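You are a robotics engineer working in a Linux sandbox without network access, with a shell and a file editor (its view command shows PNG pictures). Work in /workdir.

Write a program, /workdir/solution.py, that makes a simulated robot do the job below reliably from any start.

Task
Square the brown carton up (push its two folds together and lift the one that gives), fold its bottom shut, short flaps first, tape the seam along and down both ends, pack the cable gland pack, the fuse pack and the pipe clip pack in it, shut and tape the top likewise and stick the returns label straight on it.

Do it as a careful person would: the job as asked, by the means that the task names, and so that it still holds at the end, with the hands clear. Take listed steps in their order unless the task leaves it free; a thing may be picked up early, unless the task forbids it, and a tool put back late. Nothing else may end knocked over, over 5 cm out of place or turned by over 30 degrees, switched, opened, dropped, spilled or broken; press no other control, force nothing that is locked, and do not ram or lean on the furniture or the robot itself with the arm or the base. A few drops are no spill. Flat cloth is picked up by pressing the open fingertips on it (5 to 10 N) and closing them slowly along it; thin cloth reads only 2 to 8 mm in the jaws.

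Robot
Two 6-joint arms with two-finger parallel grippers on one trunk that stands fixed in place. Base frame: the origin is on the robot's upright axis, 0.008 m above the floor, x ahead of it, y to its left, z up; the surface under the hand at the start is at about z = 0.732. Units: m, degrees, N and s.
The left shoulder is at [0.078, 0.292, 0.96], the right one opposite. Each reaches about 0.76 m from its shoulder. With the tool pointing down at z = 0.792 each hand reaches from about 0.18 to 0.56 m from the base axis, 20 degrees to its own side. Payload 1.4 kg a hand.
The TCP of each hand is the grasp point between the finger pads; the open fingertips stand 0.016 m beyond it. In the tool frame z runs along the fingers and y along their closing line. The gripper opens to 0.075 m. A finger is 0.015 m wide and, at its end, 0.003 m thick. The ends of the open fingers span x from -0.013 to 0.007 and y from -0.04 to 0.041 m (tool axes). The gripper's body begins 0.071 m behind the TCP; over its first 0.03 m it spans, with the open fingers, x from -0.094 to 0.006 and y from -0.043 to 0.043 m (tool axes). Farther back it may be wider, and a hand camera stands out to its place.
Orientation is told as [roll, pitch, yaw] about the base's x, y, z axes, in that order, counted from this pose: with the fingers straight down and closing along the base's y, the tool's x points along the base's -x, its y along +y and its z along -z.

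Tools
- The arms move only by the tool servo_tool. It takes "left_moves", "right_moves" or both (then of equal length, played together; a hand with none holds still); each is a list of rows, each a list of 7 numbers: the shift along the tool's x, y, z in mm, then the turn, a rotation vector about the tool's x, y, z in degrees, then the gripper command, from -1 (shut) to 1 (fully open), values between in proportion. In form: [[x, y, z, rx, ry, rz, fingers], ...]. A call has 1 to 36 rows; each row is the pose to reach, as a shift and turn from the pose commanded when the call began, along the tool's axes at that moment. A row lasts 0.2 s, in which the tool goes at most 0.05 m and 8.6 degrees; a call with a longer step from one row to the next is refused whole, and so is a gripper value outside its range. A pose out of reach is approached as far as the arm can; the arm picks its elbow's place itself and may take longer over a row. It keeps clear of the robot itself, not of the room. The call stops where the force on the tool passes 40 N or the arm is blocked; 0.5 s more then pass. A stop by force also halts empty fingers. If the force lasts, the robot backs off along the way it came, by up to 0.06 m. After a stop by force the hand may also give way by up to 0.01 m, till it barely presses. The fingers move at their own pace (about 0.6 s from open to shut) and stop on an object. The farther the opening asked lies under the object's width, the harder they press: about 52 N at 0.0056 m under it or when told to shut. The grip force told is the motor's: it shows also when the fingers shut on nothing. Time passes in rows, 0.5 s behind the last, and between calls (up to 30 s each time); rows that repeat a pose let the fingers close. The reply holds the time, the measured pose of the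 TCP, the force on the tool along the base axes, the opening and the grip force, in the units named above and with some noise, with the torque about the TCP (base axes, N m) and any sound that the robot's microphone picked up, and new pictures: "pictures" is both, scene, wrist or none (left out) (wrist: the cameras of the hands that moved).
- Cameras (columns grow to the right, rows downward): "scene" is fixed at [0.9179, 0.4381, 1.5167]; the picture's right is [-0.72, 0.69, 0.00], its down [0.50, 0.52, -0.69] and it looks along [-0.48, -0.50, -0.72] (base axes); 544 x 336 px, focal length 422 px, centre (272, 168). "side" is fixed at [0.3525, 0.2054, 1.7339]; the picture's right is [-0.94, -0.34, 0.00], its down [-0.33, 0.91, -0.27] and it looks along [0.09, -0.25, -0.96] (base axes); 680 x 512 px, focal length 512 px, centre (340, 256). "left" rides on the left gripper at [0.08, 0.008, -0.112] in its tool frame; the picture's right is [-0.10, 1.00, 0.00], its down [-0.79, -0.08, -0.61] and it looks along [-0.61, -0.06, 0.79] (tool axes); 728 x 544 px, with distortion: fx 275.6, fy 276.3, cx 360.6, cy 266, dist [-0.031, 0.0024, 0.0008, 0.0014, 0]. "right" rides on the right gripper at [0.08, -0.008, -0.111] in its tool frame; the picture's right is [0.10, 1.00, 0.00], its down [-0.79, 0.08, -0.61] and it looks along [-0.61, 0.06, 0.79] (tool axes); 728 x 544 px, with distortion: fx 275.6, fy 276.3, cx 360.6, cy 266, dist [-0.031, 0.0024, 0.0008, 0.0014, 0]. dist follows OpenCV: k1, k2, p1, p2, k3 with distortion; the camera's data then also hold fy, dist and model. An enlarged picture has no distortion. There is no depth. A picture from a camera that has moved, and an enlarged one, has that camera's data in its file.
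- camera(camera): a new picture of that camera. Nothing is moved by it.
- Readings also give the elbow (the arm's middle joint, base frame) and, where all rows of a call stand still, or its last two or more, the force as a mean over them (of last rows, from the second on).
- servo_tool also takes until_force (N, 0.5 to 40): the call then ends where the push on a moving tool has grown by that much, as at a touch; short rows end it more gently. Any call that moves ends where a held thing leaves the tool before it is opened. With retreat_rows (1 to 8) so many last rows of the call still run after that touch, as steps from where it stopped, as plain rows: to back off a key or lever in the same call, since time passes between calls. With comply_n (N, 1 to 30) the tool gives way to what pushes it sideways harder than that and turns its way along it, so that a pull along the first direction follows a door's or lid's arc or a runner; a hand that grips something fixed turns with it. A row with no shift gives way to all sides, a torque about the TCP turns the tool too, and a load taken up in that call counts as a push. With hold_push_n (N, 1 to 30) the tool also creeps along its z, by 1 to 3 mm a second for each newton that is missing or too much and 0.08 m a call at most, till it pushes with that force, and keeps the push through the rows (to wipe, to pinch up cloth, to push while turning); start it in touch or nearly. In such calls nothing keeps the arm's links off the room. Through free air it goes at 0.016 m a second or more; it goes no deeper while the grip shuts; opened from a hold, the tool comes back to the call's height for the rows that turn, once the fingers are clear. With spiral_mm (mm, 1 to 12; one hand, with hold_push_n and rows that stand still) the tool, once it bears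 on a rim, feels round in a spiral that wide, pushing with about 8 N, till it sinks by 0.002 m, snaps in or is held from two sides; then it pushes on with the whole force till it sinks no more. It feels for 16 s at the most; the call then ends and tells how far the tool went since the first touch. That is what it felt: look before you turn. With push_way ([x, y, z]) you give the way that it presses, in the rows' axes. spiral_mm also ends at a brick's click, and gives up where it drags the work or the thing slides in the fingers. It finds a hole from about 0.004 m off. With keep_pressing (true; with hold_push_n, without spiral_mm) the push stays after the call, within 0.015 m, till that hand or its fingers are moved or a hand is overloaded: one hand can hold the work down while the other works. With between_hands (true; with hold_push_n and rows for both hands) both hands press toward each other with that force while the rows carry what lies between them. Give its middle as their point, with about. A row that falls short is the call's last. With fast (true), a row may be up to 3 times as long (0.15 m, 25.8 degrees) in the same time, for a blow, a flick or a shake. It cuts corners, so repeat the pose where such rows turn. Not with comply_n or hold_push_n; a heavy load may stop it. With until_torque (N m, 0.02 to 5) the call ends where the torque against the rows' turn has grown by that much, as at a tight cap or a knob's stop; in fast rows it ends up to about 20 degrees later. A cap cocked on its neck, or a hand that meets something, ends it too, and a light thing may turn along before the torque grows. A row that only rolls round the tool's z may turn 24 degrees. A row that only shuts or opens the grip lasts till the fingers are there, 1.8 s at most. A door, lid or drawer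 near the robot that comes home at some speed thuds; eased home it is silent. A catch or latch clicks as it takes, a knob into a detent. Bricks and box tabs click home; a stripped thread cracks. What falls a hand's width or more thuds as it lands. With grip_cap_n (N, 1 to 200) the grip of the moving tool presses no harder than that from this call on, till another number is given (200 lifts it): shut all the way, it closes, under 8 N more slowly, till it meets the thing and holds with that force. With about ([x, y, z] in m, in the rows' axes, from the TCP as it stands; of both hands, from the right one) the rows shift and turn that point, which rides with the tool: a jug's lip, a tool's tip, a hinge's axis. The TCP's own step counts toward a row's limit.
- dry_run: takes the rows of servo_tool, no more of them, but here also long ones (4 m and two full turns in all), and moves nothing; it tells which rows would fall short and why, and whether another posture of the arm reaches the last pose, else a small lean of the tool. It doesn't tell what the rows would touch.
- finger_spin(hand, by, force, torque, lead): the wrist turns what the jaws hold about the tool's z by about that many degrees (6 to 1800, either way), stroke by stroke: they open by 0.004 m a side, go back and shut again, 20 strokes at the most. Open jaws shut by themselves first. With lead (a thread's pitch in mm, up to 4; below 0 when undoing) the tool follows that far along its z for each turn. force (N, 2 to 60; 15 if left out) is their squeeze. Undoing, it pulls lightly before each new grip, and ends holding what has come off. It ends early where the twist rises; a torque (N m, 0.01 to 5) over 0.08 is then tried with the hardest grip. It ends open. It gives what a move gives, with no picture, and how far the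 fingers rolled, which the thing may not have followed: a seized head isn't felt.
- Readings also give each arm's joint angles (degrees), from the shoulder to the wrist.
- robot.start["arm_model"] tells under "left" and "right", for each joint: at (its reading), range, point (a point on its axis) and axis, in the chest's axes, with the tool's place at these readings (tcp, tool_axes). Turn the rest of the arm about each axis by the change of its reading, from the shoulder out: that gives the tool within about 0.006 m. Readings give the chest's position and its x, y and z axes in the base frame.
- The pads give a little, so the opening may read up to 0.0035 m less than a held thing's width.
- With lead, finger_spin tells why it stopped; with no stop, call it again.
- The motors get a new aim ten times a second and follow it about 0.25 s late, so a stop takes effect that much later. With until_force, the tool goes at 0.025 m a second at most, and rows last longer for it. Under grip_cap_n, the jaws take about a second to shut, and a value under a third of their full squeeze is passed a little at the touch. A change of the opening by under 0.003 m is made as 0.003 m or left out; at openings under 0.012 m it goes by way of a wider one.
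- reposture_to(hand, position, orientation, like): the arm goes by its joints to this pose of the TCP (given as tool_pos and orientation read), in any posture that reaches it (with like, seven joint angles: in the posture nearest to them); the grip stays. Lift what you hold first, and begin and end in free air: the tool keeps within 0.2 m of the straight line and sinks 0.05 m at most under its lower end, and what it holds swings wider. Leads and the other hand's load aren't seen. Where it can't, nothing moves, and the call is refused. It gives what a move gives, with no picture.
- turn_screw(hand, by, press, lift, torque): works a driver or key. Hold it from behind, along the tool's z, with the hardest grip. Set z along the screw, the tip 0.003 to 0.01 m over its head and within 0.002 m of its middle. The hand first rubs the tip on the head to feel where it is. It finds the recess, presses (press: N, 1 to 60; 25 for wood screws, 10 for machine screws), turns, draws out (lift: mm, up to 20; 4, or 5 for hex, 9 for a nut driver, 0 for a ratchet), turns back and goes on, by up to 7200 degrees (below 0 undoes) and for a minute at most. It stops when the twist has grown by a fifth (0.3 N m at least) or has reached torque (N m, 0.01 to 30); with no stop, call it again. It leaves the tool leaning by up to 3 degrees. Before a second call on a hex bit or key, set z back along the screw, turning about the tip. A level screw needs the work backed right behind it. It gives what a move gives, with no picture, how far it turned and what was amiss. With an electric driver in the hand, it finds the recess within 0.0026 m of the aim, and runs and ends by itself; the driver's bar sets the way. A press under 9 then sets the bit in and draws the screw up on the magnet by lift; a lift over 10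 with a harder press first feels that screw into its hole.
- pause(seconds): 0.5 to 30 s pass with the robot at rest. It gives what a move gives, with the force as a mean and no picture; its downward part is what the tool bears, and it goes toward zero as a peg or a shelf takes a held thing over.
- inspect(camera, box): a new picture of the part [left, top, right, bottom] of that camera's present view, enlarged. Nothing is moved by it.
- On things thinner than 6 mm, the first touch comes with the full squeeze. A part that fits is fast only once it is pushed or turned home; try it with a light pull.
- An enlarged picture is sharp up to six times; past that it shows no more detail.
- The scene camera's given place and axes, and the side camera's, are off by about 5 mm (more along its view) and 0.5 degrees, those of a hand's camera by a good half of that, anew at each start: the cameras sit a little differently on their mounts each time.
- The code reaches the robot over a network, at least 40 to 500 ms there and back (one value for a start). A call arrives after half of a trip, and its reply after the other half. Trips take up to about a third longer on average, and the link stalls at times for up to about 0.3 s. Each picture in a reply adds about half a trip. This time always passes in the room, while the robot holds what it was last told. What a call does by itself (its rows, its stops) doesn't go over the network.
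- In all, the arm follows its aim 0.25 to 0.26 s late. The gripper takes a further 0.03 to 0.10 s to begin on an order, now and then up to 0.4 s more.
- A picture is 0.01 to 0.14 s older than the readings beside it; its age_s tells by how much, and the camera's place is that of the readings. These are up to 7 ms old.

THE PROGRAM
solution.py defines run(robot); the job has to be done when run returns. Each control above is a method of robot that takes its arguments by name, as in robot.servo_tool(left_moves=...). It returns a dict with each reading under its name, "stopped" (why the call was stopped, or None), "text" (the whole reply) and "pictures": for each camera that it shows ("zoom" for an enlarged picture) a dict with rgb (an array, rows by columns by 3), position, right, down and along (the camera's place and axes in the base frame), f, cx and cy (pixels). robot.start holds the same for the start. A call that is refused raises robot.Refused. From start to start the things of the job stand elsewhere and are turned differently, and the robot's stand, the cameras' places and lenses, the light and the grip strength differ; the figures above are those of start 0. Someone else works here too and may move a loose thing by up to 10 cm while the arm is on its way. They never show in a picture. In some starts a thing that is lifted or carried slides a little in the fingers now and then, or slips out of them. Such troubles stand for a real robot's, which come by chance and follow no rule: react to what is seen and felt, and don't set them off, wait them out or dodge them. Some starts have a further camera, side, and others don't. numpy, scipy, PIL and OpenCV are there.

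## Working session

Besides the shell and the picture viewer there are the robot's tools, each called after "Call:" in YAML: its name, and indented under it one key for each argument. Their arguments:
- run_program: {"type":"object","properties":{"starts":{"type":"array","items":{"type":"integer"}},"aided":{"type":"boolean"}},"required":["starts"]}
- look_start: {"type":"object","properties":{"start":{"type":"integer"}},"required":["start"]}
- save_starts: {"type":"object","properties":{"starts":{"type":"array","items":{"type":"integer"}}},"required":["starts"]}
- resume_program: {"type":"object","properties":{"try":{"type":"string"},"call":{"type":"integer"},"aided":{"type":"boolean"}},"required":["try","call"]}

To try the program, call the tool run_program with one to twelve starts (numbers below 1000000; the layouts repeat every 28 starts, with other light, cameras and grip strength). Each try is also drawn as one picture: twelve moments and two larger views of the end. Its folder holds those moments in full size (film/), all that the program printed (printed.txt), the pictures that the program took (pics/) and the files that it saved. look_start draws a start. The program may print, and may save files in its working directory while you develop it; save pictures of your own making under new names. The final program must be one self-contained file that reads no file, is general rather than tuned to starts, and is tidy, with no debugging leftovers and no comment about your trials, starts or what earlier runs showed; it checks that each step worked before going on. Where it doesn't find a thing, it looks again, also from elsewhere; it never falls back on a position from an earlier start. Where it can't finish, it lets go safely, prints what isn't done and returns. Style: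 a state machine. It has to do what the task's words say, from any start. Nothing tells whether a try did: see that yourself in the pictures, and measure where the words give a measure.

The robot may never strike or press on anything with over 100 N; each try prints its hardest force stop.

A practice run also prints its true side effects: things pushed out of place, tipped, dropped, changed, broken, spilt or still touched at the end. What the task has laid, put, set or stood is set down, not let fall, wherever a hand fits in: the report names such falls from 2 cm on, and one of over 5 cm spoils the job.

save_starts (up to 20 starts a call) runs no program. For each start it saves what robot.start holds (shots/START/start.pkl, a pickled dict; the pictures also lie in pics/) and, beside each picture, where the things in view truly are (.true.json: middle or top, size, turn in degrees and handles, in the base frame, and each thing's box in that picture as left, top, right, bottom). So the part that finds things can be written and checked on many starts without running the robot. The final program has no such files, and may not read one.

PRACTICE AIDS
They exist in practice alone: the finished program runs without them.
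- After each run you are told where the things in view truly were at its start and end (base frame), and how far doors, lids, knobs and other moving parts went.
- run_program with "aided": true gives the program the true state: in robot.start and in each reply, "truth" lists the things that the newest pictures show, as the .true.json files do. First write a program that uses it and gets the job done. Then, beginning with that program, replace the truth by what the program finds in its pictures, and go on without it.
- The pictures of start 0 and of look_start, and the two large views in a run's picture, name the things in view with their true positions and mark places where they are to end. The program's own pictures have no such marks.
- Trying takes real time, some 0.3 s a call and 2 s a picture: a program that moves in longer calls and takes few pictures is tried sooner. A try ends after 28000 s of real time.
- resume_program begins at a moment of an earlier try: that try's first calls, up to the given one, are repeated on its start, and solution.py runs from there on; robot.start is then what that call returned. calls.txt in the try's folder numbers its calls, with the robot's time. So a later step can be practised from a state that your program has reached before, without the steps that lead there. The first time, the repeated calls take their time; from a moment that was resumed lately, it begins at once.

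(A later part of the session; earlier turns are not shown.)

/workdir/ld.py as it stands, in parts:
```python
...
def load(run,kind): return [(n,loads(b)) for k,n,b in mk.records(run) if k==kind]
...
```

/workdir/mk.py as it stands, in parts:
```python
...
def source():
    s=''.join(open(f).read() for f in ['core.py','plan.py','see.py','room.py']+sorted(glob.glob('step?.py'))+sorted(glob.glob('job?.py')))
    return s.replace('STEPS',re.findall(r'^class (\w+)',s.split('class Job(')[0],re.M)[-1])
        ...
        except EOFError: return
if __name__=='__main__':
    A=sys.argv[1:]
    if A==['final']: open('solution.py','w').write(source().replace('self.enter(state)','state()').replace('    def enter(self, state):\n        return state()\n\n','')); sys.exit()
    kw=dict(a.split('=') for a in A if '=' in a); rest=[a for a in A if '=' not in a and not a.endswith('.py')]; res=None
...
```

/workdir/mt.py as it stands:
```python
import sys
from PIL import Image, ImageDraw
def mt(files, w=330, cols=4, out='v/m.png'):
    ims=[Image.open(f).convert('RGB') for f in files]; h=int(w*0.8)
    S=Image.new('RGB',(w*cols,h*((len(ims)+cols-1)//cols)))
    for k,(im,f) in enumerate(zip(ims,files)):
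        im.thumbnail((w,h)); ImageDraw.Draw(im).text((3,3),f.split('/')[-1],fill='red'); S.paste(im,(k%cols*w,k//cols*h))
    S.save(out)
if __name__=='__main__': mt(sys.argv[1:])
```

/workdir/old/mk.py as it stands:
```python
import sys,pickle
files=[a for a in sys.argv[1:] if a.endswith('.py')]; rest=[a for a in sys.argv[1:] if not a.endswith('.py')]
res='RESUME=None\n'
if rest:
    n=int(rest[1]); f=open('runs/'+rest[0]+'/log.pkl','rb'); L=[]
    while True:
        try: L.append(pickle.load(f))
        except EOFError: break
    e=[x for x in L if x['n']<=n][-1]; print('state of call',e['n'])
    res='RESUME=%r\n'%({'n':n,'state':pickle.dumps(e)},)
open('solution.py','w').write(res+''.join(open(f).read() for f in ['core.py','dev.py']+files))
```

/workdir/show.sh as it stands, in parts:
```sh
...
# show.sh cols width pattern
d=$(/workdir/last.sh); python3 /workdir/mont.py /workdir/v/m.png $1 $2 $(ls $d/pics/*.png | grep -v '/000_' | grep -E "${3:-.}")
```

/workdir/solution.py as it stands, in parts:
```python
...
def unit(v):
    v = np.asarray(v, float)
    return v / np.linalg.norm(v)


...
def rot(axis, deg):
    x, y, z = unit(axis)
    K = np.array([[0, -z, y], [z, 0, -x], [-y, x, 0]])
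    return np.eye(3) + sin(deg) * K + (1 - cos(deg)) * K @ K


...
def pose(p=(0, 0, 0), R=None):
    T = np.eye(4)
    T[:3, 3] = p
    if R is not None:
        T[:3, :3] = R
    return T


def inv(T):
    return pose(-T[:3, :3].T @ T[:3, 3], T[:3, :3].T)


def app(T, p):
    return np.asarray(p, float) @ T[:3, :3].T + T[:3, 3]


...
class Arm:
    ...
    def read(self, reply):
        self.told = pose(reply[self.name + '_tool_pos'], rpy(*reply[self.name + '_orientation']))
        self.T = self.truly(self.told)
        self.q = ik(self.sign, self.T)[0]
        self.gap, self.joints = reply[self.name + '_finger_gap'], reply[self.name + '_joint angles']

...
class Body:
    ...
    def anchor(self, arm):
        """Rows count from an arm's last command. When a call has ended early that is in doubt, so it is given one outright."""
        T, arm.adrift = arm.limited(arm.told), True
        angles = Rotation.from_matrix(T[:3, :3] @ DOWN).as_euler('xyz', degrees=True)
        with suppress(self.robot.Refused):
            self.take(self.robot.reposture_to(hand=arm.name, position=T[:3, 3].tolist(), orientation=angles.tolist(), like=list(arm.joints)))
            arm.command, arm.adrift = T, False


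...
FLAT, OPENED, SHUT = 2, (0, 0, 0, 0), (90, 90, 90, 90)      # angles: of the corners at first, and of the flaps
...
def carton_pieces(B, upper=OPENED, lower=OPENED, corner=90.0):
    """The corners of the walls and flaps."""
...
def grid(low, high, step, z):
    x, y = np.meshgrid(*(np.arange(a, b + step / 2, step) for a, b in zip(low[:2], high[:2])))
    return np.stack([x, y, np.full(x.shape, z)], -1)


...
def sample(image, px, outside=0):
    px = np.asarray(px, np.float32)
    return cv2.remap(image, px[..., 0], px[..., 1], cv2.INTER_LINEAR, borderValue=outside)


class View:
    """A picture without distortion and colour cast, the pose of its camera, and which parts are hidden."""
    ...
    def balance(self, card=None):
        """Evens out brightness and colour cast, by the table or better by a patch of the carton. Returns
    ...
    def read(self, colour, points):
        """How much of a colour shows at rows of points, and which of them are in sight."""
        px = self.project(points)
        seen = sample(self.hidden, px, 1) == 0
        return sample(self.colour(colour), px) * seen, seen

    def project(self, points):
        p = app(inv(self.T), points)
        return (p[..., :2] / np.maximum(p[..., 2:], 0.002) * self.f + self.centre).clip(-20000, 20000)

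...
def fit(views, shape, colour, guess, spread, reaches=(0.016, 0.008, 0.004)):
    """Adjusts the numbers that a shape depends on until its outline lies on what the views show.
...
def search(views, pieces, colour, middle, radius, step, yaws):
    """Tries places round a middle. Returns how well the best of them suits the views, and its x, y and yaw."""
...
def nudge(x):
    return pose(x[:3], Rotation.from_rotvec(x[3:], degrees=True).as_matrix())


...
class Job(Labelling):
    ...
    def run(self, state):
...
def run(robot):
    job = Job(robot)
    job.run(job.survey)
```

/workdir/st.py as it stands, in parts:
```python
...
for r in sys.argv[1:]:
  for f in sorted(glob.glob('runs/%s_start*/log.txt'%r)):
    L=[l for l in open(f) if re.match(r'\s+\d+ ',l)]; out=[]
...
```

```bash
cd /workdir && cat > ver.py <<'E'
"""ver.py RUN [starts]: from a run's own pictures, rectified: bottom seam | left end | top | right end"""
import sys,json; A=sys.argv[1:]; sys.argv=sys.argv[:1]
import mk,glob
exec(compile(mk.source(),'solution.py','exec'))
from multiprocessing import Pool
def V(f):
    d=json.load(open(f[:-4]+'.json')); d['rgb']=cv2.imread(f)[...,::-1]; return d
def one(run):
    F=sorted(glob.glob(run+'/pics/*.png'),key=lambda f:int(f.split('/')[-1].split('_')[0]))
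    def cam(f,d): 
        n=f.split('_')[-1][:-4]
        return n if n!='zoom' else 'scene' if np.linalg.norm(np.subtract(d['position'],scene))<.01 else 'side'
    tones={}
    for f in F:
        n=f.split('_')[-1][:-4]
        if n=='scene': scene=V(f)['position']
        if n!='zoom' and n not in tones: tones[n]=View(V(f)).balance()
    def view(f):
        d=V(f); v=View(d,*tones[cam(f,d)]); v.cam=cam(f,d); v.raw=v.hidden.copy()
        if v.cam in('left','right'): cv2.fillConvexPoly(v.hidden,np.int32([(385,235),(440,380),(520,400),(520,544),(250,544),(250,400),(330,380)]),1)
        return v
    last=[view(f) for f in F[-60:]]; fixed=[v for v in last if v.cam in('scene','side')][-2:]
    P0=carton_pieces(pose(R=rot(Z,-42)),SHUT,SHUT,90)
    x=search(fixed,P0,'brown',np.array([.45,-.09,.79]),.12,.015,range(-14,15,7))[1]
    def shape(x): return carton_pieces(pose((x[0],x[1],x[3]),rot(Z,x[2])),SHUT,SHUT,90)
    x,sh=fit(fixed,shape,'brown',[x[0],x[1],x[2]-42,.79],[.02,.02,10,.01],(.024,.012,.006,.004)); B=pose((x[0],x[1],x[3]),rot(Z,x[2]))
    def snap(v,pieces):
        T=v.T; w,s=fit([v],lambda w:[app(T@nudge(w)@inv(T),p) for p in pieces],'brown',np.zeros(6),[.015]*3+[5]*3,(.04,.02,.008,.004)); v.T=T@inv(nudge(w)); v.share=s
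    def q(v,Fr,P): d=v.T[:3,3]-Fr[:3,3]; return (unit(d)@Fr[:3,2])*v.read('light',P)[1].mean()**3*min(v.f[0],900)/np.linalg.norm(d)*np.maximum(v.read('brown',P)[0],v.read('white',P)[0]).mean()**3
    def cut(v,P): 
        im=sample(v.rgb,v.project(P)); im=im*min(3,170/max(1,np.median(im[...,0]))); return im.clip(0,255).astype('u1')[...,::-1]
    ims=[]
    for Fr,w in ((pose((-.114,0,0),rot(Y,-90)),.06),(pose((0,0,.0545)),.12),(pose((.114,0,0),rot(Y,90)),.06)):
        Fr=B@Fr; P=app(Fr,grid((-w,-.08),(w,.08),.00125,0))
        c=sorted(last,key=lambda v:-q(v,Fr,P))[:5] if w<.1 else last[-4:]
        for v in c:
            if not hasattr(v,'share'): snap(v,shape(x))
        ims.append(cut(max(c,key=lambda v:q(v,Fr,P)*v.share),P))
    best=(-1,None)
    for f in F[int(.3*len(F)):int(.7*len(F))]:
        if 'zoom' not in f: continue
        v=view(f)
        def sh2(y): return carton_pieces(pose((y[0],y[1],x[3]+.073),rot(Z,y[2])),SHUT,OPENED,90)
        y,s=fit([v],sh2,'brown',x[:3],[.02,.02,10],(.03,.015,.006,.004))
        Fr=pose((y[0],y[1],x[3]+.073+.0545),rot(Z,y[2])); P=app(Fr,grid((-.12,-.08),(.12,.08),.00125,0))
        o=v.read('orange',P)[0][:,12:-12]; c=np.abs(o[54:74].mean(0)-o[[*range(15,35),*range(95,115)]].mean(0))
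        sc=s*v.read('brown',P)[0][10:-10,12:-12].mean()**6*(.02+min(.1,np.percentile(c,15)))
        if sc>best[0]: best=(sc,cut(v,P))
    im=np.hstack([best[1],best[1][:,:6]*0]+ims+[best[1][:,:12]*0]).copy(); cv2.putText(im,run.split('start')[1],(2,14),0,.5,(0,255,0),1); return im
if __name__=='__main__':
    runs=[r for r in sorted(glob.glob('runs/%s_start*'%A[0])) if len(A)<2 or r.split('start')[1] in A[1:]]
    with Pool(4) as p: R=p.map(one,runs)
    R+=[R[0]*0]*(len(R)%2); cv2.imwrite('v/m.png',np.vstack([np.hstack(R[i:i+2]) for i in range(0,len(R),2)]))
E
time python3 ver.py 180
```

```text
real	1m33.077s
user	2m57.750s
sys	0m4.555s
```

View /workdir/v/m.png

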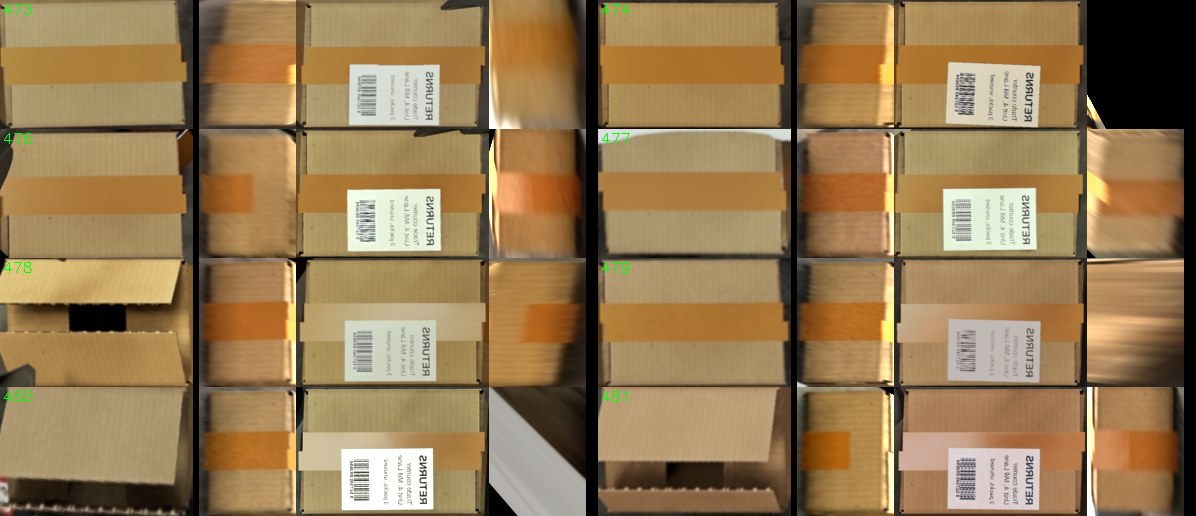

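```bash
cd /workdir && cat > ver2.py <<'E'
import sys,glob,cv2,numpy as np
runs=sorted(glob.glob('runs/%s_start*'%sys.argv[1])); rows=[]
for r in runs:
    F=sorted(glob.glob(r+'/film/*.png')); ims=[]
    for f in (F[7],F[11]):
        im=cv2.imread(f); h,w=im.shape[:2]; c=cv2.resize(im[int(.15*h):int(.7*h),int(.33*w):int(.75*w)],(300,240)); cv2.putText(c,r[-3:]+' '+f.split('_')[-1][:-4],(2,14),0,.5,(0,255,0),1); ims.append(c)
    rows.append(np.hstack(ims))
rows+=[rows[0]*0]*(len(rows)%2)
cv2.imwrite('v/m2.png',np.vstack([np.hstack(rows[i:i+2]) for i in range(0,len(rows),2)]))
E
python3 ver2.py 180; python3 mt.py $(ls runs/180_start480/pics/*_right.png | sort -t/ -k4 -n | tail -16)
```

```text
(no output)
```

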